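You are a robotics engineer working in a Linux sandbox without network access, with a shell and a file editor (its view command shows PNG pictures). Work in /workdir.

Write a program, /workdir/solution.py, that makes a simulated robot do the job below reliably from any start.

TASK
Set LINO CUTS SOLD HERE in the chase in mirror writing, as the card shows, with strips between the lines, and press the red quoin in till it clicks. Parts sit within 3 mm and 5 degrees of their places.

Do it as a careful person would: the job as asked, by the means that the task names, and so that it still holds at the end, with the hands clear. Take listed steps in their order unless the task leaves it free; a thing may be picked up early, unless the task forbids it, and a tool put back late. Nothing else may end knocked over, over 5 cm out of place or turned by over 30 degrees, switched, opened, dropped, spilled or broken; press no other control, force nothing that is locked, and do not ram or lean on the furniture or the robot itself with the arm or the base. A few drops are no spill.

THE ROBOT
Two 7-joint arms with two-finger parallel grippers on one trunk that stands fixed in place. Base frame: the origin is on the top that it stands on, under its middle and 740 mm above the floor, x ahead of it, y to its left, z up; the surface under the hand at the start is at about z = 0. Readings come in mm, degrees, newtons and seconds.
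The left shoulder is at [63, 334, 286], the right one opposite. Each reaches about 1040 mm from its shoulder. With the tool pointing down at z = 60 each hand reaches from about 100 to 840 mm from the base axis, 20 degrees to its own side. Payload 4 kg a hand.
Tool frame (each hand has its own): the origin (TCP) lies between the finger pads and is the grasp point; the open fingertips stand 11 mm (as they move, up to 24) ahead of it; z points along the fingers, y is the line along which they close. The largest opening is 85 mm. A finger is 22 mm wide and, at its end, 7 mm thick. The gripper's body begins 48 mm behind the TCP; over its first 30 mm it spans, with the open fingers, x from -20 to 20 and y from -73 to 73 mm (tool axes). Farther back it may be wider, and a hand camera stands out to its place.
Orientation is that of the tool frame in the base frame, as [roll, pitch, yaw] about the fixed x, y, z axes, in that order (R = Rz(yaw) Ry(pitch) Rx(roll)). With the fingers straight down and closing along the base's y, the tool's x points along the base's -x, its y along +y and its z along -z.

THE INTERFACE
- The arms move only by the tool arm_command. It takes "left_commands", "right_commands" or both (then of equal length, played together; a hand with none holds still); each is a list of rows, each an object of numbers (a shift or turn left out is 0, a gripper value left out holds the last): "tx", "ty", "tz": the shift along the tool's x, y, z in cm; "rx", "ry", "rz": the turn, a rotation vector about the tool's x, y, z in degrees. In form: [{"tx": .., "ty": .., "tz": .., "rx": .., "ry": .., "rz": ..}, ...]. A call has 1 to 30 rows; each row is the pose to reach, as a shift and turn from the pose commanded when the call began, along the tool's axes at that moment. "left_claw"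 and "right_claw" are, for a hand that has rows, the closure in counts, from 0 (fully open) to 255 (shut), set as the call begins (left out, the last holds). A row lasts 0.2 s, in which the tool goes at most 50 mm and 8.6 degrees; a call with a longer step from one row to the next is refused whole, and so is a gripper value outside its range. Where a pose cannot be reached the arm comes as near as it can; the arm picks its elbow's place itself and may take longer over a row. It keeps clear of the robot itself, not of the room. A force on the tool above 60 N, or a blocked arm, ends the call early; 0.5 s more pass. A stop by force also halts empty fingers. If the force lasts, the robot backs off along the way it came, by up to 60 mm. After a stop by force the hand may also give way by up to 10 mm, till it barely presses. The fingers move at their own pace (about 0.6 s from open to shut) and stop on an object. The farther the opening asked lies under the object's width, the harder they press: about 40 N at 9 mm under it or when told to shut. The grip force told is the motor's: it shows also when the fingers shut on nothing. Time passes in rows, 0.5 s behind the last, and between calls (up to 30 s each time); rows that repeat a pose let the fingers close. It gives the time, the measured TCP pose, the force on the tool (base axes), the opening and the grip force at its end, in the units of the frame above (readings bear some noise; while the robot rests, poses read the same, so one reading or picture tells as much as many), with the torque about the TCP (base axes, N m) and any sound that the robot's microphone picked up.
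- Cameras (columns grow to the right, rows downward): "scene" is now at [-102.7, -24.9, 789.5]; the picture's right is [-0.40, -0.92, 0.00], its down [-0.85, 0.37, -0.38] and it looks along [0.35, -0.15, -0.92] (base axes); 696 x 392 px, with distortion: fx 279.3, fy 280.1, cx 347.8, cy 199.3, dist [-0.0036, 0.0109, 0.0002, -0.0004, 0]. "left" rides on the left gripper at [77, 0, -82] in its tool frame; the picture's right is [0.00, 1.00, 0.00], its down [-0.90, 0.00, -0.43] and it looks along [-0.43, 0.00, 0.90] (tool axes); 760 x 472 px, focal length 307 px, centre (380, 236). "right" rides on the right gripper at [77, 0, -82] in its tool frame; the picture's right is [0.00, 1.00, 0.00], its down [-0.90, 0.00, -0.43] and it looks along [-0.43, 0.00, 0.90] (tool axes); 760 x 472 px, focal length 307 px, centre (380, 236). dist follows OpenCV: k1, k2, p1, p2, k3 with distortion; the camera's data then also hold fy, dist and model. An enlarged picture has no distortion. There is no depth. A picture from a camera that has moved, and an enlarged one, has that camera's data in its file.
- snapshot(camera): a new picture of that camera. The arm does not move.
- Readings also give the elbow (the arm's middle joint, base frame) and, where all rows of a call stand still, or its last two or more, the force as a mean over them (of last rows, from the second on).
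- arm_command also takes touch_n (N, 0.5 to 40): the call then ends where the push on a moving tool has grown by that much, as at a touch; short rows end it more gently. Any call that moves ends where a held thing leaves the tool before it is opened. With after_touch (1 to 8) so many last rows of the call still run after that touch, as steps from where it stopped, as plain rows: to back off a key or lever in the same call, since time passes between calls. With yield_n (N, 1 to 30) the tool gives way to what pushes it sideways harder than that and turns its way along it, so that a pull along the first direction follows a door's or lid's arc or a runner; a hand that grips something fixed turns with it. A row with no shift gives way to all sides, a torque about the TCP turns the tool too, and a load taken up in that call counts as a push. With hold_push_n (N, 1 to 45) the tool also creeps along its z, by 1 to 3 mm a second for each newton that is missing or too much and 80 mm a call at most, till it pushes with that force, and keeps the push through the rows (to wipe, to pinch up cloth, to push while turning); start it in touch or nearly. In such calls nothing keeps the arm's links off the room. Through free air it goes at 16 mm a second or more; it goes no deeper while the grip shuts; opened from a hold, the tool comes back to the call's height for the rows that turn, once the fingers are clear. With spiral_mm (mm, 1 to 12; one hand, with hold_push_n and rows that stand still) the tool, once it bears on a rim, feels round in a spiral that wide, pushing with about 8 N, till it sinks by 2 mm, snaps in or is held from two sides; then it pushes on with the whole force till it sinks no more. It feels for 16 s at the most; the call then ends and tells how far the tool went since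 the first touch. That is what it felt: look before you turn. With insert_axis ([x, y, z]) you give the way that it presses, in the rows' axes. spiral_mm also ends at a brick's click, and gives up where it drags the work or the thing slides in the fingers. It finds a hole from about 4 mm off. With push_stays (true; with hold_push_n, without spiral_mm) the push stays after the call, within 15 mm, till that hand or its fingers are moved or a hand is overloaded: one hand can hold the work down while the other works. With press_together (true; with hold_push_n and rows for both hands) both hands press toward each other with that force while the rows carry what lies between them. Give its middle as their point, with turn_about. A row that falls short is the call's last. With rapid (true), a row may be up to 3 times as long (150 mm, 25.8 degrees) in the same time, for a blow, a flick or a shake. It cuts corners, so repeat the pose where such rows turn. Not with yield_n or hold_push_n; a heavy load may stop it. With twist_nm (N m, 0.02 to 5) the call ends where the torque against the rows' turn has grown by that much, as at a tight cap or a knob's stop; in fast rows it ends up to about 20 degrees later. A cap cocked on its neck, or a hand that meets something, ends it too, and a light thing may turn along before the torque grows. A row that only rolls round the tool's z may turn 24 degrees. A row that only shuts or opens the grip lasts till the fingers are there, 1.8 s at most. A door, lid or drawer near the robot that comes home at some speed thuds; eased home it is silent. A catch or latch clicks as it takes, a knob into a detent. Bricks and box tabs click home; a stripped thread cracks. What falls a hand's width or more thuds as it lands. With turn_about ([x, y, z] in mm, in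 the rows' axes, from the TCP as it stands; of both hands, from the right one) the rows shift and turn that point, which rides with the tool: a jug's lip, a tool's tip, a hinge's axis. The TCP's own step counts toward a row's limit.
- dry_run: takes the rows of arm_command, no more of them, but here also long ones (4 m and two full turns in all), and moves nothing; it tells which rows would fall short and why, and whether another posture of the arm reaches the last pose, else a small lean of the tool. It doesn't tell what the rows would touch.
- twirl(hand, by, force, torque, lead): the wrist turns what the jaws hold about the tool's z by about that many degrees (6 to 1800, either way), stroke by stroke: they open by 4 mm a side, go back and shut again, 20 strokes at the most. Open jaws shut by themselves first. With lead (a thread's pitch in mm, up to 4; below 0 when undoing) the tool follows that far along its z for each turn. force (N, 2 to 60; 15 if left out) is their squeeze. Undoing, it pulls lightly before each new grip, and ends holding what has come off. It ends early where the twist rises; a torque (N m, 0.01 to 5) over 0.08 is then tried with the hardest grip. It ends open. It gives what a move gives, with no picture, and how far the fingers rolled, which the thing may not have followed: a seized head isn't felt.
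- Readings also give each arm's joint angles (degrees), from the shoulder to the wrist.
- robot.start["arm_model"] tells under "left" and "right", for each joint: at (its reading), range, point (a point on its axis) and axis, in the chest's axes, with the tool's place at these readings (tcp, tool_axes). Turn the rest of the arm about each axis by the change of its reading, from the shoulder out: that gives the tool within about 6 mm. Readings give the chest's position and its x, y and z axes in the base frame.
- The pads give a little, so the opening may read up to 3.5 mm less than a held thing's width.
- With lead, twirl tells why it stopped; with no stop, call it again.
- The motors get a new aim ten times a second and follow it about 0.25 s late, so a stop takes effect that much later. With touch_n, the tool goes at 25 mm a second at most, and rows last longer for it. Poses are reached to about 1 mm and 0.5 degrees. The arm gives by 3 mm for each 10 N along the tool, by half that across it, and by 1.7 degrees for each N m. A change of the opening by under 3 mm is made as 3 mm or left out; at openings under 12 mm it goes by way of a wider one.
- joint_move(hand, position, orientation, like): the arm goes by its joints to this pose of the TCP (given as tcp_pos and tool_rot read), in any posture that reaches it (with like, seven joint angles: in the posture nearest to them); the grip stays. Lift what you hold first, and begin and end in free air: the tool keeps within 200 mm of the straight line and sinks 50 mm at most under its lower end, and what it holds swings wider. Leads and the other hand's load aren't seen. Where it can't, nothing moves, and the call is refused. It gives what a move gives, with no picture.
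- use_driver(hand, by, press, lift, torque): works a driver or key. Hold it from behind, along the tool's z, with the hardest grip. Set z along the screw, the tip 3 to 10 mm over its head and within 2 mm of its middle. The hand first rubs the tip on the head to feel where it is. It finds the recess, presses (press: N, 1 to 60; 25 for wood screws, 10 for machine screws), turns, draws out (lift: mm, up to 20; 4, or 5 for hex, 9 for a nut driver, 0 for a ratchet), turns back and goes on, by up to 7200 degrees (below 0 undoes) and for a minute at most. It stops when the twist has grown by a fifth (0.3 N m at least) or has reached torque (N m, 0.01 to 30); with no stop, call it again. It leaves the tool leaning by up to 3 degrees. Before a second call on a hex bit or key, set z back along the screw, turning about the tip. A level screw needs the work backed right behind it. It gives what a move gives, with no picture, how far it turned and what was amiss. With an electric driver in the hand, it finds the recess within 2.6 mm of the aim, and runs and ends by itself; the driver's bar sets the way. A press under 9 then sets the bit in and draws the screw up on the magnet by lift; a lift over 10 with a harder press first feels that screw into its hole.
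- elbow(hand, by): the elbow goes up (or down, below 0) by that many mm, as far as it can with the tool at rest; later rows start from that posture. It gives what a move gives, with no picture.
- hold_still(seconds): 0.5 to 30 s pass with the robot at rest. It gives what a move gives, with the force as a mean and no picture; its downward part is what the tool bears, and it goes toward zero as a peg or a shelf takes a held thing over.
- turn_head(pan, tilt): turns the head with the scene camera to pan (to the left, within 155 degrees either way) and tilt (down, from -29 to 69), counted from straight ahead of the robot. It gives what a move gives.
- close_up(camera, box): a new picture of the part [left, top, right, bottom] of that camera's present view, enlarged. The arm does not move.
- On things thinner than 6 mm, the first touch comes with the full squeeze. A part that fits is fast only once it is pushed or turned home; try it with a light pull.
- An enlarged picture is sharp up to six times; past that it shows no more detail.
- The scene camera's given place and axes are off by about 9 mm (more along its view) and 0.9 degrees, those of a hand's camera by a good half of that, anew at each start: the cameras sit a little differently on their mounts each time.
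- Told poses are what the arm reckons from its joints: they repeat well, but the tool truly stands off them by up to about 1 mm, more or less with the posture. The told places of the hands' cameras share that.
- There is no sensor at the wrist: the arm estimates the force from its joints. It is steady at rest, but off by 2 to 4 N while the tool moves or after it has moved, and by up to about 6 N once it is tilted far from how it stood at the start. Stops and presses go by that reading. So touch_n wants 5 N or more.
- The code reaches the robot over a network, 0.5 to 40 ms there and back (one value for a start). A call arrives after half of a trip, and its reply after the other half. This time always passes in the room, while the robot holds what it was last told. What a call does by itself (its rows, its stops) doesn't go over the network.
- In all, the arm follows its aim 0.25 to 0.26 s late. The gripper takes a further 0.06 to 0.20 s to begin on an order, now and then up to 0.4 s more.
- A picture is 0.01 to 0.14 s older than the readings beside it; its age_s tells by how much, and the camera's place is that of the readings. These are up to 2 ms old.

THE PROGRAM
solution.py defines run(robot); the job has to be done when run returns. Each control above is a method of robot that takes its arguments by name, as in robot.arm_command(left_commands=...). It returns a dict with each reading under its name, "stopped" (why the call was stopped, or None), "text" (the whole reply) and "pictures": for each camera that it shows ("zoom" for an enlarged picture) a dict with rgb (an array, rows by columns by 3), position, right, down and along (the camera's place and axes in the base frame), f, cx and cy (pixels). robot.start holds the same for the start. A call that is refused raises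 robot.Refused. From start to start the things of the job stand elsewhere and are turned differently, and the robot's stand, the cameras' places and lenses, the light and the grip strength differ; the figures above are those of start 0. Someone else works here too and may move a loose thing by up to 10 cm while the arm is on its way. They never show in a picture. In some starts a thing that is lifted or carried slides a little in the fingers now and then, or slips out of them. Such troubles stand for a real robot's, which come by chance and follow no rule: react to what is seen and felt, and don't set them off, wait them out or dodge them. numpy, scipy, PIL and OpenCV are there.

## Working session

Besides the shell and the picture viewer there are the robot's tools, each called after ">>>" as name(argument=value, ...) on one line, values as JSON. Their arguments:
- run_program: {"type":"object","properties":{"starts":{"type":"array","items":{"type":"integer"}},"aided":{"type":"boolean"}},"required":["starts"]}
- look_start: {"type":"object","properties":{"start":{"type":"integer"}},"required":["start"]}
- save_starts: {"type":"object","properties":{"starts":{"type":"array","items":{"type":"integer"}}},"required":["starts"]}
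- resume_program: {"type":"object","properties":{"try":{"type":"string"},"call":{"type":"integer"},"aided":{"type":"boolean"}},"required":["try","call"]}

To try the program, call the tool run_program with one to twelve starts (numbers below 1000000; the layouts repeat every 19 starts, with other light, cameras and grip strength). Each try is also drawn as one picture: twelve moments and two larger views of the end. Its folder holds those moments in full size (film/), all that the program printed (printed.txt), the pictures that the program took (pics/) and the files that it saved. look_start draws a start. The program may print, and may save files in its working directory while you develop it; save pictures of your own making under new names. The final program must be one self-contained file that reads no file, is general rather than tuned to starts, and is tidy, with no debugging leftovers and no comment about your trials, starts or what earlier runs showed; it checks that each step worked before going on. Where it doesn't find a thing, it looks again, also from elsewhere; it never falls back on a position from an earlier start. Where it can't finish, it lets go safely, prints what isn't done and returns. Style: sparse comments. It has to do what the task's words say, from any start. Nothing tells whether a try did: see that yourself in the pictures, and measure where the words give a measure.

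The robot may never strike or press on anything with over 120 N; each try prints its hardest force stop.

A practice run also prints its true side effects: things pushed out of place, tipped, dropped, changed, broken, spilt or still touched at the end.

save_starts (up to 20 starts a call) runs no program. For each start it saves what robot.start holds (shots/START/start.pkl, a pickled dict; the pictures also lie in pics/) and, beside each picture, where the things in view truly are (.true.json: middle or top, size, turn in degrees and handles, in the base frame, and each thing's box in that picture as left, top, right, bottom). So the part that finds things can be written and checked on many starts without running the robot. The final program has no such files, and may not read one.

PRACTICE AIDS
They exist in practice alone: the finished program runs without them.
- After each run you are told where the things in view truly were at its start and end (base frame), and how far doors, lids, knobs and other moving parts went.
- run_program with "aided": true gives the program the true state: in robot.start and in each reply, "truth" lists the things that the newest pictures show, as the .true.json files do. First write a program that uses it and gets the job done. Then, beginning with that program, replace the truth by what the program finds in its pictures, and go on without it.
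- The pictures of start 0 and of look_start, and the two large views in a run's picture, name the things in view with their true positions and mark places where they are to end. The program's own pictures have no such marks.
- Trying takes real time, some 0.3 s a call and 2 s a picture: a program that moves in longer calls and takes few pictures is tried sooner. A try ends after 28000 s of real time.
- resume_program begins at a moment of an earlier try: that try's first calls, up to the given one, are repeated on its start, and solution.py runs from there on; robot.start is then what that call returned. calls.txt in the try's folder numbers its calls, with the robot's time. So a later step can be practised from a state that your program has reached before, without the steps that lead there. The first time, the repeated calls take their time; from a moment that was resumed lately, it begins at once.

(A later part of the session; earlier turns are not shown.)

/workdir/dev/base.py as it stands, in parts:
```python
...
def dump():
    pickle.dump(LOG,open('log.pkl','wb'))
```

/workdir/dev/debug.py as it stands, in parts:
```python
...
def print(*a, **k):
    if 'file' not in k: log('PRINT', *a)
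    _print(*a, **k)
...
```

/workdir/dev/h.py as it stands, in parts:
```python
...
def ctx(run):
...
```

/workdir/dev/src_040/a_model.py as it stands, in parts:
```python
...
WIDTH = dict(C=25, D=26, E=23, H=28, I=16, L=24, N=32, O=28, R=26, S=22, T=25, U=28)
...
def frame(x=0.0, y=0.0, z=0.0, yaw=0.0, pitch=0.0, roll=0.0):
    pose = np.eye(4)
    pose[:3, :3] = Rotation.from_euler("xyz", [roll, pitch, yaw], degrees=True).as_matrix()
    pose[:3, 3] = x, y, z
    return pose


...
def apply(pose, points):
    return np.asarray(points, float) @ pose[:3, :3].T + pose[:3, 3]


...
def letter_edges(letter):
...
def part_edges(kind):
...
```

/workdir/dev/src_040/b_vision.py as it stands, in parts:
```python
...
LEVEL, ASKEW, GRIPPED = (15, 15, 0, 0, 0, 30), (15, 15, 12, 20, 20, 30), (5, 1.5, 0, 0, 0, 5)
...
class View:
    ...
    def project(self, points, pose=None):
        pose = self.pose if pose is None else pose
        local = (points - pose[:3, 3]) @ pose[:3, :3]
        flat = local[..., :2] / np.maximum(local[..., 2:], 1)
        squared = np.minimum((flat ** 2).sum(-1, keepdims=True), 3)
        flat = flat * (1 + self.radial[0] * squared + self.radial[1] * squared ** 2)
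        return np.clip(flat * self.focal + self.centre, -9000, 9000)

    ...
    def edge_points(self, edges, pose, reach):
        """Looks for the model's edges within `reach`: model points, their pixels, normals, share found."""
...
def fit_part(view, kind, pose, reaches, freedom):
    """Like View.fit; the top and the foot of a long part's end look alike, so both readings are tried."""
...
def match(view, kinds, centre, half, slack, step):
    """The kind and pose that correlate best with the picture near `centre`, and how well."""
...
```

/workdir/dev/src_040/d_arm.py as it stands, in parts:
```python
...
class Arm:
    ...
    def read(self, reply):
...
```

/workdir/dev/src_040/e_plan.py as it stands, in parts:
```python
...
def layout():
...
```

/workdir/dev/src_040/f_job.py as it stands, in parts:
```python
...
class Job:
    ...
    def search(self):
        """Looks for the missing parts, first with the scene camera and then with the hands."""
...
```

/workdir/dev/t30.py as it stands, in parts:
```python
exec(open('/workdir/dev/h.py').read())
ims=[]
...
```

View /workdir/pics/a.png

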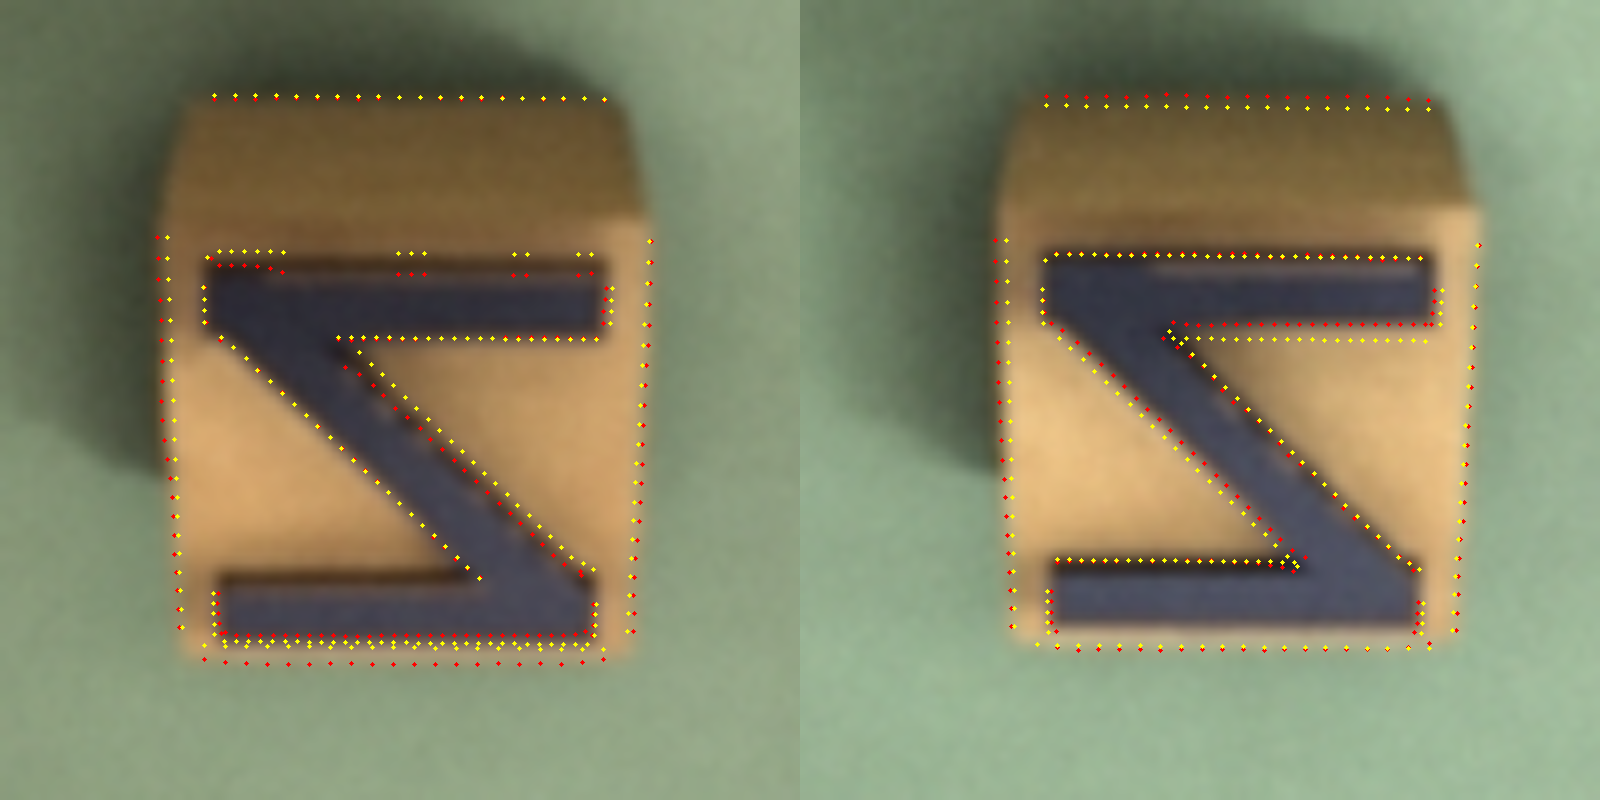

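```bash
cd /workdir; cat > dev/t83.py <<'EOF'
# dataset: approach views and set views of a batch
exec(open('/workdir/dev/h.py').read())
import os
D=[]
for run in sorted(r for r in os.listdir('/workdir/runs') if r.startswith(sys.argv[1])):
    c=ctx(run); kind=None; slots=layout()
    for l in c['L']:
        if m:=re.search(r'\] approach (left|right) (\w+) ',l): kind=m[2]
        if (m:=re.match(r'\[(\d+) \d+s\] approach -> (True|False) \[(.*?)\] slant 0.0',l)) and int(m[1]) in c['M'] and m[2]=='True':
            v,_=c['view'](int(m[1])); P=frame(*np.array(m[3].split(),float)); 
            D.append((run,int(m[1]),'loose',kind,P))
pickle.dump(D,open('/workdir/dev/set83.pkl','wb')); print(len(D))
EOF
python3 dev/t83.py 040; cat > dev/t84.py <<'EOF'
exec(open('/workdir/dev/h.py').read())
D=pickle.load(open('/workdir/dev/set83.pkl','rb'))
for run,g in groupby(D,lambda d:d[0]):
    c=ctx(run); R={}
    for _,k,_,kind,P in g:
        v,_=c['view'](k); base=v.rgb
        for gam in (1,1.5,2.2):
            v.rgb=np.float32(128*(base/128)**gam/gam)
            pose,sh=fit_part(v,kind,P,(2.5,1.5,1),LEVEL)
            if kind in WIDTH:
                E=part_edges(kind); n=len(letter_edges(kind)); b=[]
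                for e in (E[:n],E[n:]):
                    model,px,ac,vis=v.edge_points(e,pose,1.5); b.append(np.median(((px-v.project(apply(pose,model)))*ac).sum(1)))
                R.setdefault(gam,[]).append((sh,*b))
            else: R.setdefault(-gam,[]).append(sh)
    print(run[4:],f'{v.bleed:.1f}',' | '.join(f'g{gam} sh {np.mean(R[gam],0)[0]:.2f} min {np.min(R[gam],0)[0]:.2f} ink {np.mean(R[gam],0)[1]:+.2f} out {np.mean(R[gam],0)[2]:+.2f} long {np.mean(R.get(-gam,[0])):.2f}' for gam in (1,1.5,2.2)),flush=True)
EOF
python3 dev/t84.py
```

```text
307
start229 1.0 g1 sh 0.81 min 0.57 ink -0.35 out +0.37 long 0.91 | g1.5 sh 0.89 min 0.74 ink -0.07 out +0.27 long 0.96 | g2.2 sh 0.90 min 0.74 ink +0.04 out +0.18 long 0.96
start230 1.0 g1 sh 0.88 min 0.68 ink -0.34 out +0.37 long 0.98 | g1.5 sh 0.92 min 0.73 ink -0.09 out +0.28 long 0.97 | g2.2 sh 0.93 min 0.80 ink +0.03 out +0.18 long 0.97
start231 1.0 g1 sh 0.82 min 0.56 ink -0.44 out +0.48 long 0.90 | g1.5 sh 0.90 min 0.70 ink -0.14 out +0.36 long 0.98 | g2.2 sh 0.91 min 0.71 ink +0.02 out +0.25 long 0.94
start232 1.0 g1 sh 0.83 min 0.55 ink -0.32 out +0.44 long 0.96 | g1.5 sh 0.91 min 0.74 ink -0.04 out +0.34 long 0.95 | g2.2 sh 0.91 min 0.73 ink +0.10 out +0.23 long 0.95
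start233 1.0 g1 sh 0.79 min 0.57 ink -0.35 out +0.37 long 0.90 | g1.5 sh 0.91 min 0.71 ink -0.06 out +0.28 long 0.96 | g2.2 sh 0.89 min 0.72 ink +0.09 out +0.20 long 0.95
start236 1.0 g1 sh 0.83 min 0.37 ink -0.31 out +0.31 long 0.92 | g1.5 sh 0.89 min 0.42 ink -0.03 out +0.21 long 0.96 | g2.2 sh 0.87 min 0.43 ink +0.09 out +0.14 long 0.94
start239 1.0 g1 sh 0.88 min 0.64 ink -0.26 out +0.38 long 0.98 | g1.5 sh 0.91 min 0.73 ink -0.04 out +0.29 long 0.97 | g2.2 sh 0.93 min 0.77 ink +0.05 out +0.21 long 0.95
start242 1.0 g1 sh 0.75 min 0.60 ink -0.39 out +0.50 long 0.96 | g1.5 sh 0.88 min 0.75 ink -0.13 out +0.39 long 0.99 | g2.2 sh 0.89 min 0.75 ink +0.04 out +0.27 long 0.98
start245 1.0 g1 sh 0.81 min 0.70 ink -0.43 out +0.52 long 0.82 | g1.5 sh 0.88 min 0.73 ink -0.16 out +0.39 long 0.89 | g2.2 sh 0.87 min 0.67 ink +0.03 out +0.27 long 0.89
start246 1.0 g1 sh 0.81 min 0.60 ink -0.39 out +0.39 long 0.91 | g1.5 sh 0.90 min 0.62 ink -0.15 out +0.31 long 0.94 | g2.2 sh 0.90 min 0.67 ink -0.00 out +0.22 long 0.94
start247 1.0 g1 sh 0.78 min 0.61 ink -0.64 out +0.39 long 0.00 | g1.5 sh 0.93 min 0.85 ink -0.23 out +0.37 long 0.00 | g2.2 sh 0.91 min 0.82 ink +0.01 out +0.25 long 0.00
start266 1.0 g1 sh 0.81 min 0.63 ink -0.30 out +0.46 long 0.95 | g1.5 sh 0.88 min 0.72 ink -0.06 out +0.36 long 0.95 | g2.2 sh 0.87 min 0.65 ink +0.07 out +0.25 long 0.94
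```

```bash
cd /workdir && ls && ls dev runs && wc -l dev/src/*.py && cat dev/src/a_model.py dev/src/b_vision.py
```

```text
dev
pics
runs
shots
solution.py
start0
dev:
base.py
build.py
carry.py
col.py
debug.py
drops.py
dump.py
ed.py
ends.py
fit0.py
fit1.py
fit2.py
gl.py
h.py
keen.py
lib.py
m.py
mean.pkl
mock.py
mockall.sh
oldworld
oldworld2
p.py
quit.py
quoins.pkl
res227.py
set83.pkl
sl.sh
src
src_015
src_016
src_018
src_019
src_020
src_021
src_022pre
src_027
src_028
src_029
src_030
src_032
src_034
src_035
src_040
stats.py
t1.py
t10.py
t11.py
t12.py
t13.py
t14.py
t15.py
t16.py
t2.py
t20.py
t21.py
t22.py
t23.py
t24.py
t25.py
t26.py
t27.py
t28.py
t29.py
t3.py
t30.py
t31.py
t32.py
t33.py
t4.py
t40.py
t41.py
t42.py
t43.py
t44.py
t45.py
t46.py
t47.py
t48.py
t5.py
t50.py
t51.py
t52.py
t53.py
t54.py
t55.py
t56.py
t57.py
t58.py
t59.py
t6.py
t60.py
t61.py
t62.py
t63.py
t64.py
t65.py
t66.py
t67.py
t68.py
t7.py
t70.py
t71.sh
t72.py
t73.py
t74.py
t8.py
t80.py
t81.py
t82.py
t83.py
t84.py
t9.py
v1_debug.py
world0.pkl
world1.pkl
world10.pkl
world11.pkl
world12.pkl
world13.pkl
world14.pkl
world15.pkl
world16.pkl
world17.pkl
world18.pkl
world2.pkl
world3.pkl
world4.pkl
world5.pkl
world6.pkl
world7.pkl
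world8.pkl
world9.pkl

runs:
002_start1
003_start6
004_start6
005_start6
006_start6
007_start6
008_start6
009_start6
010_start6
011_start0
011_start1
011_start2
011_start5
012_start2
012_start6
013_start12
013_start17
013_start9
014_start0
015_start0
015_start1
015_start2
015_start5
016_start0
016_start1
016_start13
016_start17
016_start2
016_start3
016_start7
016_start9
017_start0
018_start10
018_start11
018_start12
018_start14
018_start15
018_start16
018_start17
018_start18
018_start4
018_start5
018_start6
018_start8
019_start11
019_start14
019_start15
019_start16
019_start19
019_start20
019_start21
019_start22
019_start28
019_start5
019_start6
019_start8
020_start10
020_start11
020_start12
020_start13
020_start14
020_start18
020_start20
020_start4
020_start6
020_start7
020_start8
020_start9
026_start13
026_start14
026_start15
026_start16
026_start17
026_start2
026_start20
026_start3
026_start4
026_start5
026_start7
026_start8
027_start0
027_start1
027_start10
027_start11
027_start12
027_start17
027_start18
027_start20
027_start4
027_start6
027_start7
027_start9
028_start100
028_start101
028_start102
028_start103
028_start104
028_start105
028_start106
028_start107
028_start108
028_start109
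028_start110
028_start96
029_start104
029_start107
029_start111
029_start112
029_start113
029_start114
029_start115
029_start116
029_start117
029_start118
029_start123
029_start126
030_start129
030_start132
030_start136
030_start138
030_start141
030_start142
030_start143
030_start145
030_start148
030_start150
030_start151
030_start155
031_start7
031_start8
032_start0
032_start141
032_start145
032_start160
032_start163
032_start166
032_start169
032_start172
032_start175
032_start178
032_start181
032_start184
033_start6
034_start192
034_start193
034_start195
034_start196
034_start199
034_start202
034_start205
034_start206
034_start208
034_start209
034_start210
034_start212
035_start209
035_start215
035_start216
035_start218
035_start219
035_start221
035_start222
035_start224
035_start225
035_start227
035_start228
035_start247
036_start247
037_start227
038_start227
039_start227
040_start229
040_start230
040_start231
040_start232
040_start233
040_start236
040_start239
040_start242
040_start245
040_start246
040_start247
040_start266
   305 dev/src/a_model.py
   481 dev/src/b_vision.py
   149 dev/src/c_room.py
   310 dev/src/d_arm.py
   142 dev/src/e_plan.py
   591 dev/src/f_job.py
  1978 total
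"""Sets LINO CUTS SOLD HERE in the chase, strips between the lines, and presses the quoin in.

Lengths are in mm and angles in degrees; poses are 4x4 matrices. A part's frame lies in the
middle of its underside, with y toward the top of its letter. The chase's y points to its handle.
"""
import re
from collections import Counter
from contextlib import suppress
from functools import lru_cache
from itertools import groupby, product

import cv2
import numpy as np
from scipy.ndimage import gaussian_filter1d, maximum_filter
from scipy.optimize import least_squares
from scipy.spatial.transform import Rotation

LINES = ("LINO", "CUTS", "SOLD", "HERE")
WIDTH = dict(C=25, D=26, E=23, H=28, I=16, L=24, N=32, O=28, R=26, S=22, T=25, U=28)
BODY, FACE, STROKE = 20.0, 23.0, 4.4
SIZE = {letter: (width, 30, BODY) for letter, width in WIDTH.items()}
SIZE.update(strip=(100, 16, 12), quoin=(100, 22, 12))
KNOB, CHAMFER = (44, 12, 30), 2.0
SYMMETRIC = ("H", "I", "N", "O", "S", "strip", "quoin")
OUTER, INNER, RIM, BED = (64.4, 109.6), (50.7, 96.0), 18.0, 6.0
MARK, HANDLE = -74.2, (38.0, 142.0)
BOARDS, LEAN, PROP = dict(card=(200, 328), sheet=(416, 298)), 30.0, 86.0
SHELF_DEPTH, SHELF_HEIGHT = 150.0, 750.0
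DOWN = np.diag([-1.0, 1.0, -1.0, 1.0])


class Trouble(Exception):
    """A step did not work, but may when it is tried again."""


class Blocked(Trouble):
    """An arm does not get to where it is sent."""


class Lost(Exception):
    """The job cannot go on."""


# ---------------------------------------------------------------- geometry

def frame(x=0.0, y=0.0, z=0.0, yaw=0.0, pitch=0.0, roll=0.0):
    pose = np.eye(4)
    pose[:3, :3] = Rotation.from_euler("xyz", [roll, pitch, yaw], degrees=True).as_matrix()
    pose[:3, 3] = x, y, z
    return pose


def twist(vector):
    pose = frame(*vector[:3])
    pose[:3, :3] = Rotation.from_rotvec(vector[3:], degrees=True).as_matrix()
    return pose


def untwist(pose):
    return np.r_[pose[:3, 3], Rotation.from_matrix(pose[:3, :3]).as_rotvec(degrees=True)]


def relative(base, pose):
    return np.linalg.inv(base) @ pose


def apply(pose, points):
    return np.asarray(points, float) @ pose[:3, :3].T + pose[:3, 3]


def yaw_of(pose):
    return np.degrees(np.arctan2(pose[1, 0], pose[0, 0]))


def apart(a, b):
    return np.linalg.norm(a[:2, 3] - b[:2, 3])


def wrap(angle):
    return (angle + 180) % 360 - 180


def unit(vectors):
    return vectors / np.maximum(np.linalg.norm(vectors, axis=-1, keepdims=True), 1e-9)


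def ramp(value, low, high):
    return np.clip((value - low) / (high - low), 0, 1)


def box(pose, low, high, margin):
    return np.linalg.inv(pose), low, high, margin


def box_distance(points, low, high):
    outside = np.maximum(np.asarray(low) - points, points - np.asarray(high))
    return np.linalg.norm(np.maximum(outside, 0), axis=-1) + np.minimum(outside.max(-1), 0)


def corners(size):
    return np.array(list(product((-0.5, 0.5), (-0.5, 0.5), (0, 1)))) * size


def slant(pose):
    """How far the pose's z axis is from upright."""
    return np.degrees(np.arccos(np.clip(pose[2, 2], -1, 1)))


def fingertip(gap):
    """How far the fingertips stand ahead of the TCP at this opening."""
    return np.sqrt(57.15 ** 2 - (gap / 2 - 4.9) ** 2) - 32.4


# ---------------------------------------------------------------- shapes of the parts

def arc(x, y, rx, ry, start, end):
    angles = np.radians(np.linspace(start, end, 13))
    return list(zip(x + rx * np.cos(angles), y + ry * np.sin(angles)))


def strokes(letter):
    """Middle lines of a letter as it is seen on its block, that is mirrored."""
    a, h, top = WIDTH[letter] / 2 - 4.7, 10.3, 12.5
    side = a + STROKE / 2
    stem, left = [(a, -top), (a, top)], [(-a, -top), (-a, top)]
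    hook = [(-6.75, 6.7)] + arc(0, 5.15, a, 5.15, 135, -90)
    bow = [(-8.4, 5.6)] + arc(0, 2.5, a, a, 130, 0)
    return {
        "C": [bow + [(x, -y) for x, y in bow[::-1]]],
        "D": [stem, [(a, h)] + arc(0, 2, a, a, 90, 180) + arc(0, -2, a, a, 180, 270) + [(a, -h)]],
        "E": [stem, [(a, h), (-side, h)], [(a, 0), (-6.3, 0)], [(a, -h), (-side, -h)]],
        "H": [stem, left, [(-a, 0), (a, 0)]],
        "I": [[(0, -top), (0, top)]],
        "L": [stem, [(a, -h), (-side, -h)]],
        "N": [stem, left, [(-a, -10.5), (a, 10.5)]],
        "O": [arc(0, 1, a, a, 0, 180) + arc(0, -1, a, a, 180, 360) + [(a, 1)]],
        "R": [stem, [(a, h)] + arc(-2.3, 4.7, 5.6, 5.6, 90, 270) + [(a, -0.9)], [(0, -0.9), (-8.8, -11.3)]],
        "S": [hook + [(-x, -y) for x, y in hook[-2::-1]]],
        "T": [[(-side, h), (side, h)], [(0, h), (0, -top)]],
        "U": [[(-a, top)] + arc(0, -1, a, a, 180, 360) + [(a, top)]],
    }[letter]


@lru_cache(None)
def glyph(letter):
    """The letter as a picture of 0.1 mm a pixel; rows run along y and the middle is at 200."""
    picture = np.zeros((401, 401), np.uint8)
    y, x = (np.mgrid[:401, :401] - 200) / 10
    for line in strokes(letter):
        line = np.array(line)
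        for start, end in zip(line, line[1:]):
            u, v = unit(end - start)
            along = (x - start[0]) * u + (y - start[1]) * v
            across = (x - start[0]) * v - (y - start[1]) * u
            picture[(along >= 0) & (along <= np.linalg.norm(end - start)) & (abs(across) <= STROKE / 2)] = 1
        for joint in line[1:-1]:
            picture[np.hypot(x - joint[0], y - joint[1]) <= STROKE / 2] = 1
    return picture.astype(np.float32)


def colour_of(kind):
    return "wood" if kind in WIDTH else kind


def kinds_of(colour):
    return tuple(kind for kind in SIZE if colour_of(kind) == colour)


def height_of(kind):
    return FACE if kind in WIDTH else KNOB[2] if kind == "quoin" else SIZE[kind][2]


def stance(kind, pitch=0, roll=0):
    """The pose of a part that is turned so and lies on the origin."""
    turn = frame(pitch=pitch, roll=roll)
    points = apply(turn, corners((*SIZE[kind][:2], height_of(kind))))
    return frame(*-points.mean(0)[:2], -points[:, 2].min()) @ turn


def stances(kind):
    """All the ways in which a part can lie."""
    turns = [(0, 0), (0, 90)] + [(90, 0)] * (kind in WIDTH) + [(0, 180)] * (kind != "strip")
    turns += [(0, -90), (-90, 0)] * (kind not in SYMMETRIC)
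    return [stance(kind, *turn) for turn in turns]


class Part:
    def __init__(self, kind, pose, sure=True):
        self.kind, self.pose, self.sure = kind, pose, sure

    def middle(self):
        return apply(self.pose, (0, 0, SIZE[self.kind][2] / 2))

    def turns_needed(self):
        return round(slant(self.pose) / 90)

    def stands_on_table(self):
        return not self.turns_needed() and self.pose[2, 3] < 1

    def solids(self):
        return [SIZE[self.kind], KNOB] if self.kind == "quoin" else [(*SIZE[self.kind][:2], height_of(self.kind))]

    def boxes(self, margin):
        return [box(self.pose, *corners(size)[[0, -1]], margin) for size in self.solids()]

    def outline(self):
        return apply(self.pose, corners(SIZE[self.kind]))

    def distance(self, point):
        return min(box_distance(apply(inverse, point), low, high) for inverse, low, high, _ in self.boxes(0))


def sample(picture, pixels):
    maps = np.asarray(pixels, np.float32).reshape(-1, pixels.shape[-2], 2)
    values = cv2.remap(picture, maps, None, cv2.INTER_LINEAR, borderMode=cv2.BORDER_REPLICATE)
    return values.reshape(pixels.shape[:-1] + picture.shape[2:])


# Mixes of red, green and blue that rise across an edge, going outward.
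INTO_WOOD, OFF_WOOD, OFF_RED = (1, -0.2, -0.8), (-1, 0.8, 0.2), (-1, 1.2, 0)
INTO_GREEN, LIGHTER, DARKER = (-0.5, 1, -0.5), (0.33, 0.33, 0.33), (-0.33, -0.33, -0.33)


def edge(points, normals, near, far, mix):
    """Rows of x, y, the normal, the edge's height on a side facing the camera or away, and the mix."""
    return np.c_[points, normals, np.tile([near, far, *mix], (len(points), 1))]


def rectangle(half_x, half_y, step):
    points, normals = [], []
    for sign in (-1, 1):
        for x in np.linspace(1.5 - half_x, half_x - 1.5, max(8, int(2 * half_x / step))):
            points.append((x, sign * half_y)), normals.append((0, sign))
        for y in np.linspace(1.5 - half_y, half_y - 1.5, max(8, int(2 * half_y / step))):
            points.append((sign * half_x, y)), normals.append((sign, 0))
    return np.array(points), np.array(normals, float)


@lru_cache(None)
def letter_edges(letter):
    soft = cv2.GaussianBlur(glyph(letter), (0, 0), 3)
    contours = cv2.findContours((soft > 0.5).astype(np.uint8), cv2.RETR_LIST, cv2.CHAIN_APPROX_NONE)[0]
    pixels = np.vstack([contour[::8, 0] for contour in contours])
    column, row = pixels.T
    slope = np.stack([part[row, column] for part in np.gradient(soft)[::-1]], axis=1)
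    steep = np.linalg.norm(slope, axis=1)
    points = (pixels - unit(slope) * ((soft[row, column] - 0.5) / steep)[:, None] - 200) / 10
    return edge(points, -unit(slope), BODY, FACE, INTO_WOOD)[steep > 0.93 * np.median(steep)]


@lru_cache(None)
def part_edges(kind):
    x, y, z = SIZE[kind]
    if kind in WIDTH:
        return np.vstack([letter_edges(kind), edge(*rectangle(x / 2, y / 2, 1.5), 0, z, OFF_WOOD)])
    points, normals = rectangle(x / 2, y / 2, 1.5)
    keep, ends = (abs(points[:, 0]) > 30) | (kind == "strip"), normals[:, 0] != 0
    return np.vstack([edge(points[keep], normals[keep], CHAMFER * (kind == "quoin"), z, OFF_RED),
                      edge(points[ends], normals[ends], z, np.nan, DARKER)])


def chase_edges(filled_to=INNER[1]):
    """The top edges of the rim; its foot is lost in shadow."""
    points, normals = rectangle(*OUTER, 2.5)
    free = (normals[:, 1] < 1) | (abs(points[:, 0]) > 40)
    points, normals = points[free], normals[free]
    outer = [edge(points, normals, RIM, np.nan, DARKER), edge(points, normals, np.nan, RIM, INTO_GREEN)]
    points, normals = rectangle(*INNER, 2.5)
    free = (points[:, 1] < filled_to - 25) | (filled_to >= INNER[1])
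    return np.vstack(outer + [edge(points[free], normals[free], np.nan, RIM, LIGHTER)])


def on_board(across, up):
    """The points of a grid on a leaning board, in the frame of the middle of its foot."""
    across, up = np.reshape(np.meshgrid(across, up), (2, -1))
    return np.c_[across, up * np.sin(np.radians(LEAN)), 3 + up * np.cos(np.radians(LEAN))]


def board_corners(name, pose):
    width, height = BOARDS[name]
    return apply(pose, on_board((-width / 2, width / 2), (0, height)))


def board_boxes(boards, margin):
    """The boards with what they lean on: a narrow prop for the card, a full stand for the sheet."""
    boxes = []
    for name, pose in boards.items():
        width, height = BOARDS[name]
        for half, depth in ((width / 2, 130),) if name == "sheet" else ((width / 2, 12), (PROP / 2, 130)):
            boxes.append(box(pose @ frame(roll=-LEAN), (-half, -1.5, 0), (half, depth, height + 5), margin))
    return boxes


def board_marks(name):
    """What a board should show: a colour, 1 for its presence or -1 for its absence, and where."""
    half, sides = BOARDS[name][0] / 2, np.array([[-1], [1]])
    across, up, bar = np.linspace(9 - half, half - 9, 12), np.linspace(10, 170, 6), np.linspace(-58, 58, 6)
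    marks = [("paper", 1, on_board(across, (3, 8))), ("table", 1, on_board(across, (-4, -10)) * (1, 2, 0)),
             ("paper", 1, on_board(sides * (half - 3, half - 8), up)),
             ("paper", -1, on_board(sides * (half + 3, half + 9), up / 2))]
    if name == "sheet":
        pictures = [on_board(x + bar[::2] / 6, y + bar[1::2] / 3) for x, y in ((-153, 218), (-26, 50), (126, 46))]
< truncated lines 636-843 >
... score = score + windows @ values / np.sqrt(variance + 2e-3) / len(layers)
    place, best = np.unravel_index(score.argmax(), score.shape)
    row, column = divmod(place, 2 * shifts + 1)
    kind, yaw = labels[best]
    return kind, frame(centre[0] + (column - shifts) * step, centre[1] + (row - shifts) * step, 0, yaw), score.max()


def on_chase(chase, points, margin=0.0):
    """Whether these points are over the chase or its handle."""
    x, y, _ = np.moveaxis(apply(np.linalg.inv(chase), points), -1, 0)
    length = np.where((abs(x) < HANDLE[0] + margin) & (y > 0), HANDLE[1], OUTER[1])
    return (abs(x) < OUTER[0] + margin) & (abs(y) < length + margin)


def spots(view, window, chase):
    """Places amid the table's green, or on the chase, that have the colour of a block, a strip or the quoin."""
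    low, high = window
    masks = view.from_above(np.r_[(low + high) / 2, 12], np.ceil((high - low) / 6).astype(int), 3.0, only_loose=True)
    table = cv2.blur(masks["table"], (31, 31)) / np.maximum(cv2.blur(masks["seen"], (31, 31)), 0.2)
    table[on_chase(chase, masks["points"])] = 1
    found = []
    for name, least, spacing in (("wood", 0.2, 11), ("strip", 0.25, 21), ("quoin", 0.25, 21)):
        density = cv2.GaussianBlur(masks[name], (0, 0), 3)
        peaks = (density == maximum_filter(density, spacing)) & (density > least) & (table > 0.25)
        found += [(name, point) for point in masks["points"][peaks]]
    return found


def identify(view, kinds, point, floor=0):
    """The part of one of these kinds that stands face up at a spot, or None; on the chase it may be askew."""
    if kinds == ("quoin",):
        _, share, pose, kind = lyings([view], kinds, point, (floor,))[0]
        likely, reaches = share > 0.35 and slant(pose) < 45, (4, 2, 1.2)
    else:
        height, window = (7, (66, 48, 3.0)) if "strip" in kinds else (21.5, (21, 13.5, 1.5))
        reaches = (7, 4, 2, 1.2) if "strip" in kinds else (2.5, 1.5, 1)
        kind, pose, score = match(view, kinds, np.r_[point[:2], floor + height], *window)
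        likely, pose = score > (0.3 if floor else 0.55), frame(z=floor) @ pose
    if not likely:
        return None
    poses = [pose @ frame(yaw=yaw) for yaw in (range(0, 180, 30) if kind == "O" else [0])]
    fits = [fit_part(view, kind, pose, reaches, LEVEL) for pose in poses]
    fits += [fit_part(view, kind, pose, (4, *reaches), ASKEW) for pose in poses if floor]
    pose, share = max(fits, key=lambda fit: fit[1] + 0.1 * (abs(fit[0][2, 3] - floor) < 1e-3))
    x, y, z = SIZE[kind]
    whole = view.shows(apply(pose, [(i * x / 2, j * y / 3, z) for i, j in product((-1, 1), repeat=2)]))
    part = Part(kind, pose)
    if share < 0.55 or whole.sum() < 3 or any(other.distance(part.middle()) < 0 for other in view.room.set_parts()):
        return None
    return part


def silhouette(kind, pose, eye, centre, cells, step):
    """A part as it shows on the level plane through `centre`: its body as 1, its letter or knob as 2."""
    def pixels(points):
        rays = apply(pose, points) - eye
        flat = eye + rays * (centre[2] - eye[2]) / rays[:, 2:]
        return np.round(16 * ((flat - centre)[:, :2] / step + cells)).astype(np.int32)

    picture = np.zeros((2 * cells + 1,) * 2, np.uint8)
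    body = cv2.convexHull(pixels(corners(SIZE[kind])))
    cv2.fillConvexPoly(picture, body, 1, shift=4)
    if kind == "quoin":
        knob = np.maximum(corners(KNOB), (-np.inf, -np.inf, SIZE[kind][2]))
        cv2.fillConvexPoly(picture, cv2.convexHull(pixels(knob)), 2, shift=4)
    if kind in WIDTH:
        lines = [pixels(np.c_[line, [(BODY + FACE) / 2] * len(line)]) for line in strokes(kind)]
        cv2.polylines(picture, lines, False, 2, round(3 / step), shift=4)
    if apply(np.linalg.inv(pose), eye)[2] < SIZE[kind][2]:
        cv2.fillConvexPoly(picture, body, 1, shift=4)
    return picture


def cover(views, kind, poses, slack, step):
    """Of these poses, shifted by up to `slack`, the one that explains most colour: that area, its share, the pose."""
    centre = Part(kind, poses[0]).middle()
    cells, shifts = round((36 if kind in WIDTH else 70) / step), round(slack / step)
    scores, areas = np.zeros((len(poses), 2 * shifts + 1, 2 * shifts + 1)), np.full(len(poses), 1e-6)
    for view in views:
        masks, eye = view.from_above(centre, cells + shifts, step, only_loose=True), view.pose[:3, 3]
        glare = masks["glare"] * (kind in WIDTH)
        evidence = np.float32(2 * np.array([masks[colour_of(kind)] + glare, masks["grey"] - glare]) - masks["seen"])
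        if kind == "quoin":
            # Red counts for less where the chase's own mark shows.
            bed = apply(np.linalg.inv(view.room.chase), view.at_height(masks["points"], BED))
            evidence[0, box_distance(bed, (-INNER[0], -INNER[1], 0), (INNER[0], MARK, RIM)) < 2] *= 0.5
        cell = (step * eye[2] / (eye[2] - centre[2])) ** 2
        for index, pose in enumerate(poses):
            picture = silhouette(kind, pose, eye, centre, cells, step)
            areas[index] += cell * np.count_nonzero(picture)
            for value, layer in enumerate(evidence, 1):
                scores[index] += cell * cv2.matchTemplate(layer, np.float32(picture == value), cv2.TM_CCORR)
    index, row, column = np.unravel_index(scores.argmax(), scores.shape)
    shift = frame((column - shifts) * step, (row - shifts) * step)
    return scores.max(), scores.max() / areas[index], shift @ poses[index]


def cover_near(views, part, slack, changes=None):
    """Like cover, over small changes of a part's pose about its middle: turns on the spot, unless others are given."""
    pivot = frame(*part.middle())
    changes = changes or [frame(yaw=yaw) for yaw in range(-12, 13, 2)]
    return cover(views, part.kind, [pivot @ change @ relative(pivot, part.pose) for change in changes], slack, 1.0)


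def lyings(views, kinds, point, floors):
    """Like cover, for each of these kinds in every stance and on every floor, best first; the kind is told last."""
    results = []
    for kind, floor in product(kinds, floors):
        place = views[0].at_height(point, floor + 12)
        for lying in stances(kind):
            poses = [frame(*place[:2], floor, yaw) @ lying for yaw in range(0, 360, 10)]
            rough = cover(views, kind, poses, 18 if kind in WIDTH else 48, 2.0)[2]
            results.append((*cover_near(views, Part(kind, rough), 4), kind))
    return sorted(results, key=lambda result: -result[0])


def locate(views, kinds, point):
    """The part that views from several sides show at a point, however it lies or leans; or None."""
    floors = views[0].room.floors(point)
    results = lyings(views, kinds, point, floors)[:4]
    for _, _, pose, kind in results[:4 if len(floors) > 1 else 1]:
        for size in (14, 14, 7, 7, 3, 3):
            changes = [twist(size * np.array([0, 0, z / 4, *turn])) for z, *turn in product((0, -1, 1), repeat=4)]
            area, share, pose = cover_near(views, Part(kind, pose), 4, changes)
        results.append((area / 1.05, share, pose, kind))
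    _, share, pose, kind = max(results, key=lambda result: result[0])
    return Part(kind, pose) if share > 0.4 else None


def find_again(view, part):
    """Brings a part's pose up to date; whether the view shows it near where it was."""
    if not view.room.lies_level(part):
        # One view tells less than the survey did, so it only counts where the part has clearly moved.
        _, share, pose = cover_near([view], part, 14)
        part.pose = pose if share > 0.6 and apart(pose, part.pose) > 5 else part.pose
        return share > 0.25
    if part.stands_on_table():
        seen = identify(view, kinds_of(colour_of(part.kind)), part.middle())
    else:
        seen = identify(view, (part.kind,), part.middle(), BED)
    if seen is None:
        pose, share = view.fit(part_edges(part.kind), part.pose, (2.5, 1.5, 1))
        seen = Part(part.kind, pose) if share > 0.7 else None
    if seen is None or seen.kind != part.kind:
        return False
    turned = part.kind in SYMMETRIC and relative(part.pose, seen.pose)[0, 0] < 0
    part.pose = seen.pose @ frame(yaw=180 * turned)
    return True


def sits_at(view, kind, place):
    """Whether the view shows such a part seated at this place in the chase."""
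    def band(colour, half, y, z):
        return view.share(colour, apply(place, [(x, y, z) for x in np.linspace(-half, half, 41)])) > 0.6

    if kind == "strip":
        return band("strip", 40, 0, 12) and any(band("grey", 40, -10.5, z) for z in (0, 12))
    if kind == "quoin":
        # Its place is marked in red, so it is known by its bright knob.
        return all(band("paper", 18, y, KNOB[2]) for y in (-2.5, 2.5))
    fits = [view.fit(letter_edges(kind), place @ frame(y=-back), (3, 2, 1.2), (5, 5, 0, 0, 0, 3)) for back in (0, 4)]
    pose, share = max(fits, key=lambda fit: fit[1])
    x, y, _, _, _, yaw = abs(untwist(relative(place, pose)))
    return share > 0.5 and x < 2.6 and y < 2.4 and yaw < (8 if kind in "COS" else 4.5)


def find_chase(view, near=None, filled_to=INNER[1]):
    """The chase's pose, sought near a place or else at every red spot; None if it does not show."""
    if near is None:
        masks = view.from_above(np.array([450.0, 0, 6]), (130, 170), 5.0)
        density = cv2.GaussianBlur(masks["quoin"], (0, 0), 3) * cv2.blur(masks["dark"], (15, 15))
        places = masks["points"][(density == maximum_filter(density, 25)) & (density > 0.04)]
    else:
        places = [near[:3, 3]]
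    matches = [match(view, ("chase",), np.r_[place[:2], 12], 150, 126, 6.0) for place in places]
    _, pose, score = max(matches, key=lambda found: found[2], default=(None, None, 0))
    if score < 0.5:
        return None
    pose, share = view.fit(chase_edges(filled_to), pose, (9, 9, 5, 3, 1.5), UNCALIBRATED)
    return frame(*view.at_height(pose[:3, 3], 0), yaw_of(pose)) if share > 0.45 else None


def find_board(view, name):
    """The pose of a leaning board, sought where paper meets table, and how well it fits."""
    above = view.from_above(np.array([500.0, 0, 3]), (160, 200), 5.0)
    foot = (cv2.blur(above["paper"], (9, 9)) > 0.1) & (cv2.blur(above["table"], (9, 9)) > 0.15)
    if name == "card":
        foot &= cv2.blur(above["quoin"], (41, 41)) > 0.02
    places = above["points"][::2, ::2][foot[::2, ::2]] * [1, 1, 0]
    masks, counts = colours(cv2.GaussianBlur(view.rgb, (0, 0), 0.6)), view.clear.copy()
    if name == "sheet" and "card" in view.room.boards:
        card = view.project(board_corners("card", view.room.boards["card"]))
        cv2.fillConvexPoly(counts, cv2.convexHull(card.astype(np.int32)), 0)

    def scores(origins, yaws, blur):
        total, marks = 0, board_marks(name)
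        for colour, sign, points in marks:
            layer = np.float32(sign * (2 * masks[colour] - 1) * counts)
            layer = cv2.GaussianBlur(layer, (0, 0), blur * view.focal[0] / 280)
            pixels = (view.project(origins[:, None] + apply(frame(yaw=yaw), points)) for yaw in yaws)
            total = total + np.array([sample(layer, some).mean(1) for some in pixels]) / len(marks)
        return total

    def refined(origin, yaw):
        for blur, step in ((0.7, 3), (0.3, 1)):
            origins = origin + step * np.array(list(product(range(-6, 7), range(-6, 7), [0])))
            yaws = yaw + step * np.arange(-2, 2.1, 0.5)
            fine = scores(origins, yaws, blur)
            row, column = np.unravel_index(fine.argmax(), fine.shape)
            origin, yaw = origins[column], yaws[row]
        return frame(*origin, yaw), fine.max()

    found = [(None, 0)]
    if len(places):
        coarse = scores(places, np.arange(0, 360, 4), 1.5)
        for _ in range(6):
            row, column = np.unravel_index(coarse.argmax(), coarse.shape)
            found.append(refined(places[column], 4 * row))
            coarse[:, np.linalg.norm(places - places[column], axis=1) < 50] = -1
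    return max(found, key=lambda result: result[1])


def table_map(view):
    """Where the table's bare top shows, and the points of that map."""
    masks = view.from_above(np.array([400.0, 0, 0]), (200, 240), 5.0)
    bare = cv2.morphologyEx((masks["table"] > 0.4).astype(np.uint8), cv2.MORPH_OPEN, np.ones((5, 5), np.uint8))
    count, labels, stats, _ = cv2.connectedComponentsWithStats(bare)
    large = [label for label in range(1, count) if stats[label, cv2.CC_STAT_AREA] > 800]
    return np.isin(labels, large).astype(np.uint8), masks["points"]


def table_outline(view):
    bare, points = table_map(view)
    return cv2.approxPolyDP(cv2.convexHull(points[bare > 0][:, :2].astype(np.float32)), 7, True)[:, 0]


def find_wall(view, boards):
    """The wall stands at the table's edge behind the boards; its frame's y points into it."""
    outline = table_outline(view)
    sides = np.roll(outline, -1, axis=0) - outline
    beyond = outline + sides / 2 + 25 * unit(sides)[:, ::-1] * [1, -1]
    lengths = np.linalg.norm(sides, axis=1) * view.shows(np.c_[beyond, np.zeros(len(beyond))])
    yaws = yaw_of(next(iter(boards.values()))) + np.arange(-35, 35, 0.5)
    off = wrap(4 * (np.degrees(np.arctan2(sides[:, 1], sides[:, 0])) - yaws[:, None])) / 4
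    turn = frame(yaw=yaws[(np.exp(-(off / 2.5) ** 2) @ lengths).argmax()])
    tops = [board_corners(name, pose)[:, :2] for name, pose in boards.items()]
    return turn @ frame(y=(np.vstack([outline] + tops) @ turn[:2, 1]).max())


def calibrate(views, seen, known=None):
    """The camera's correction, the chase's pose and the misfit, from views and the chase as each shows it."""
    edges, chase = chase_edges(), seen[0] if known is None else known
    unknown, spread = np.zeros(9), np.r_[[4] * 3, [0.7] * 3, [50 if known is None else 1e-3] * 3]

    def chase_at(values):
        return chase @ frame(values[6], values[7], 0, values[8])

    poses = [view.fit(edges, pose, (9, 9, 5, 3, 1.5), UNCALIBRATED)[0] for view, pose in zip(views, seen)]
    for reach in (2, 2, 1.2):
        found = [view.edge_points(edges, pose, reach)[:3] for view, pose in zip(views, poses)]

        def misfit(values):
            errors = []
            for view, (model, pixels, across) in zip(views, found):
                expected = view.project(apply(chase_at(values), model), view.told @ twist(values[:6]))
                errors.append(((expected - pixels) * across).sum(1) * view.grain(chase[:3, 3]))
            return np.concatenate(errors)

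        def cost(values):
            errors = misfit(values)
            return np.r_[errors / np.sqrt(1 + abs(errors) / 0.3), values / spread]

        unknown = least_squares(cost, unknown, x_scale=spread).x
        for view in views:
            view.pose = view.told @ twist(unknown[:6])
        poses = [view.fit(edges, chase_at(unknown), (3, 1.5))[0] for view in views]
    return unknown[:6], chase_at(unknown), np.percentile(abs(misfit(unknown)), 75)
```

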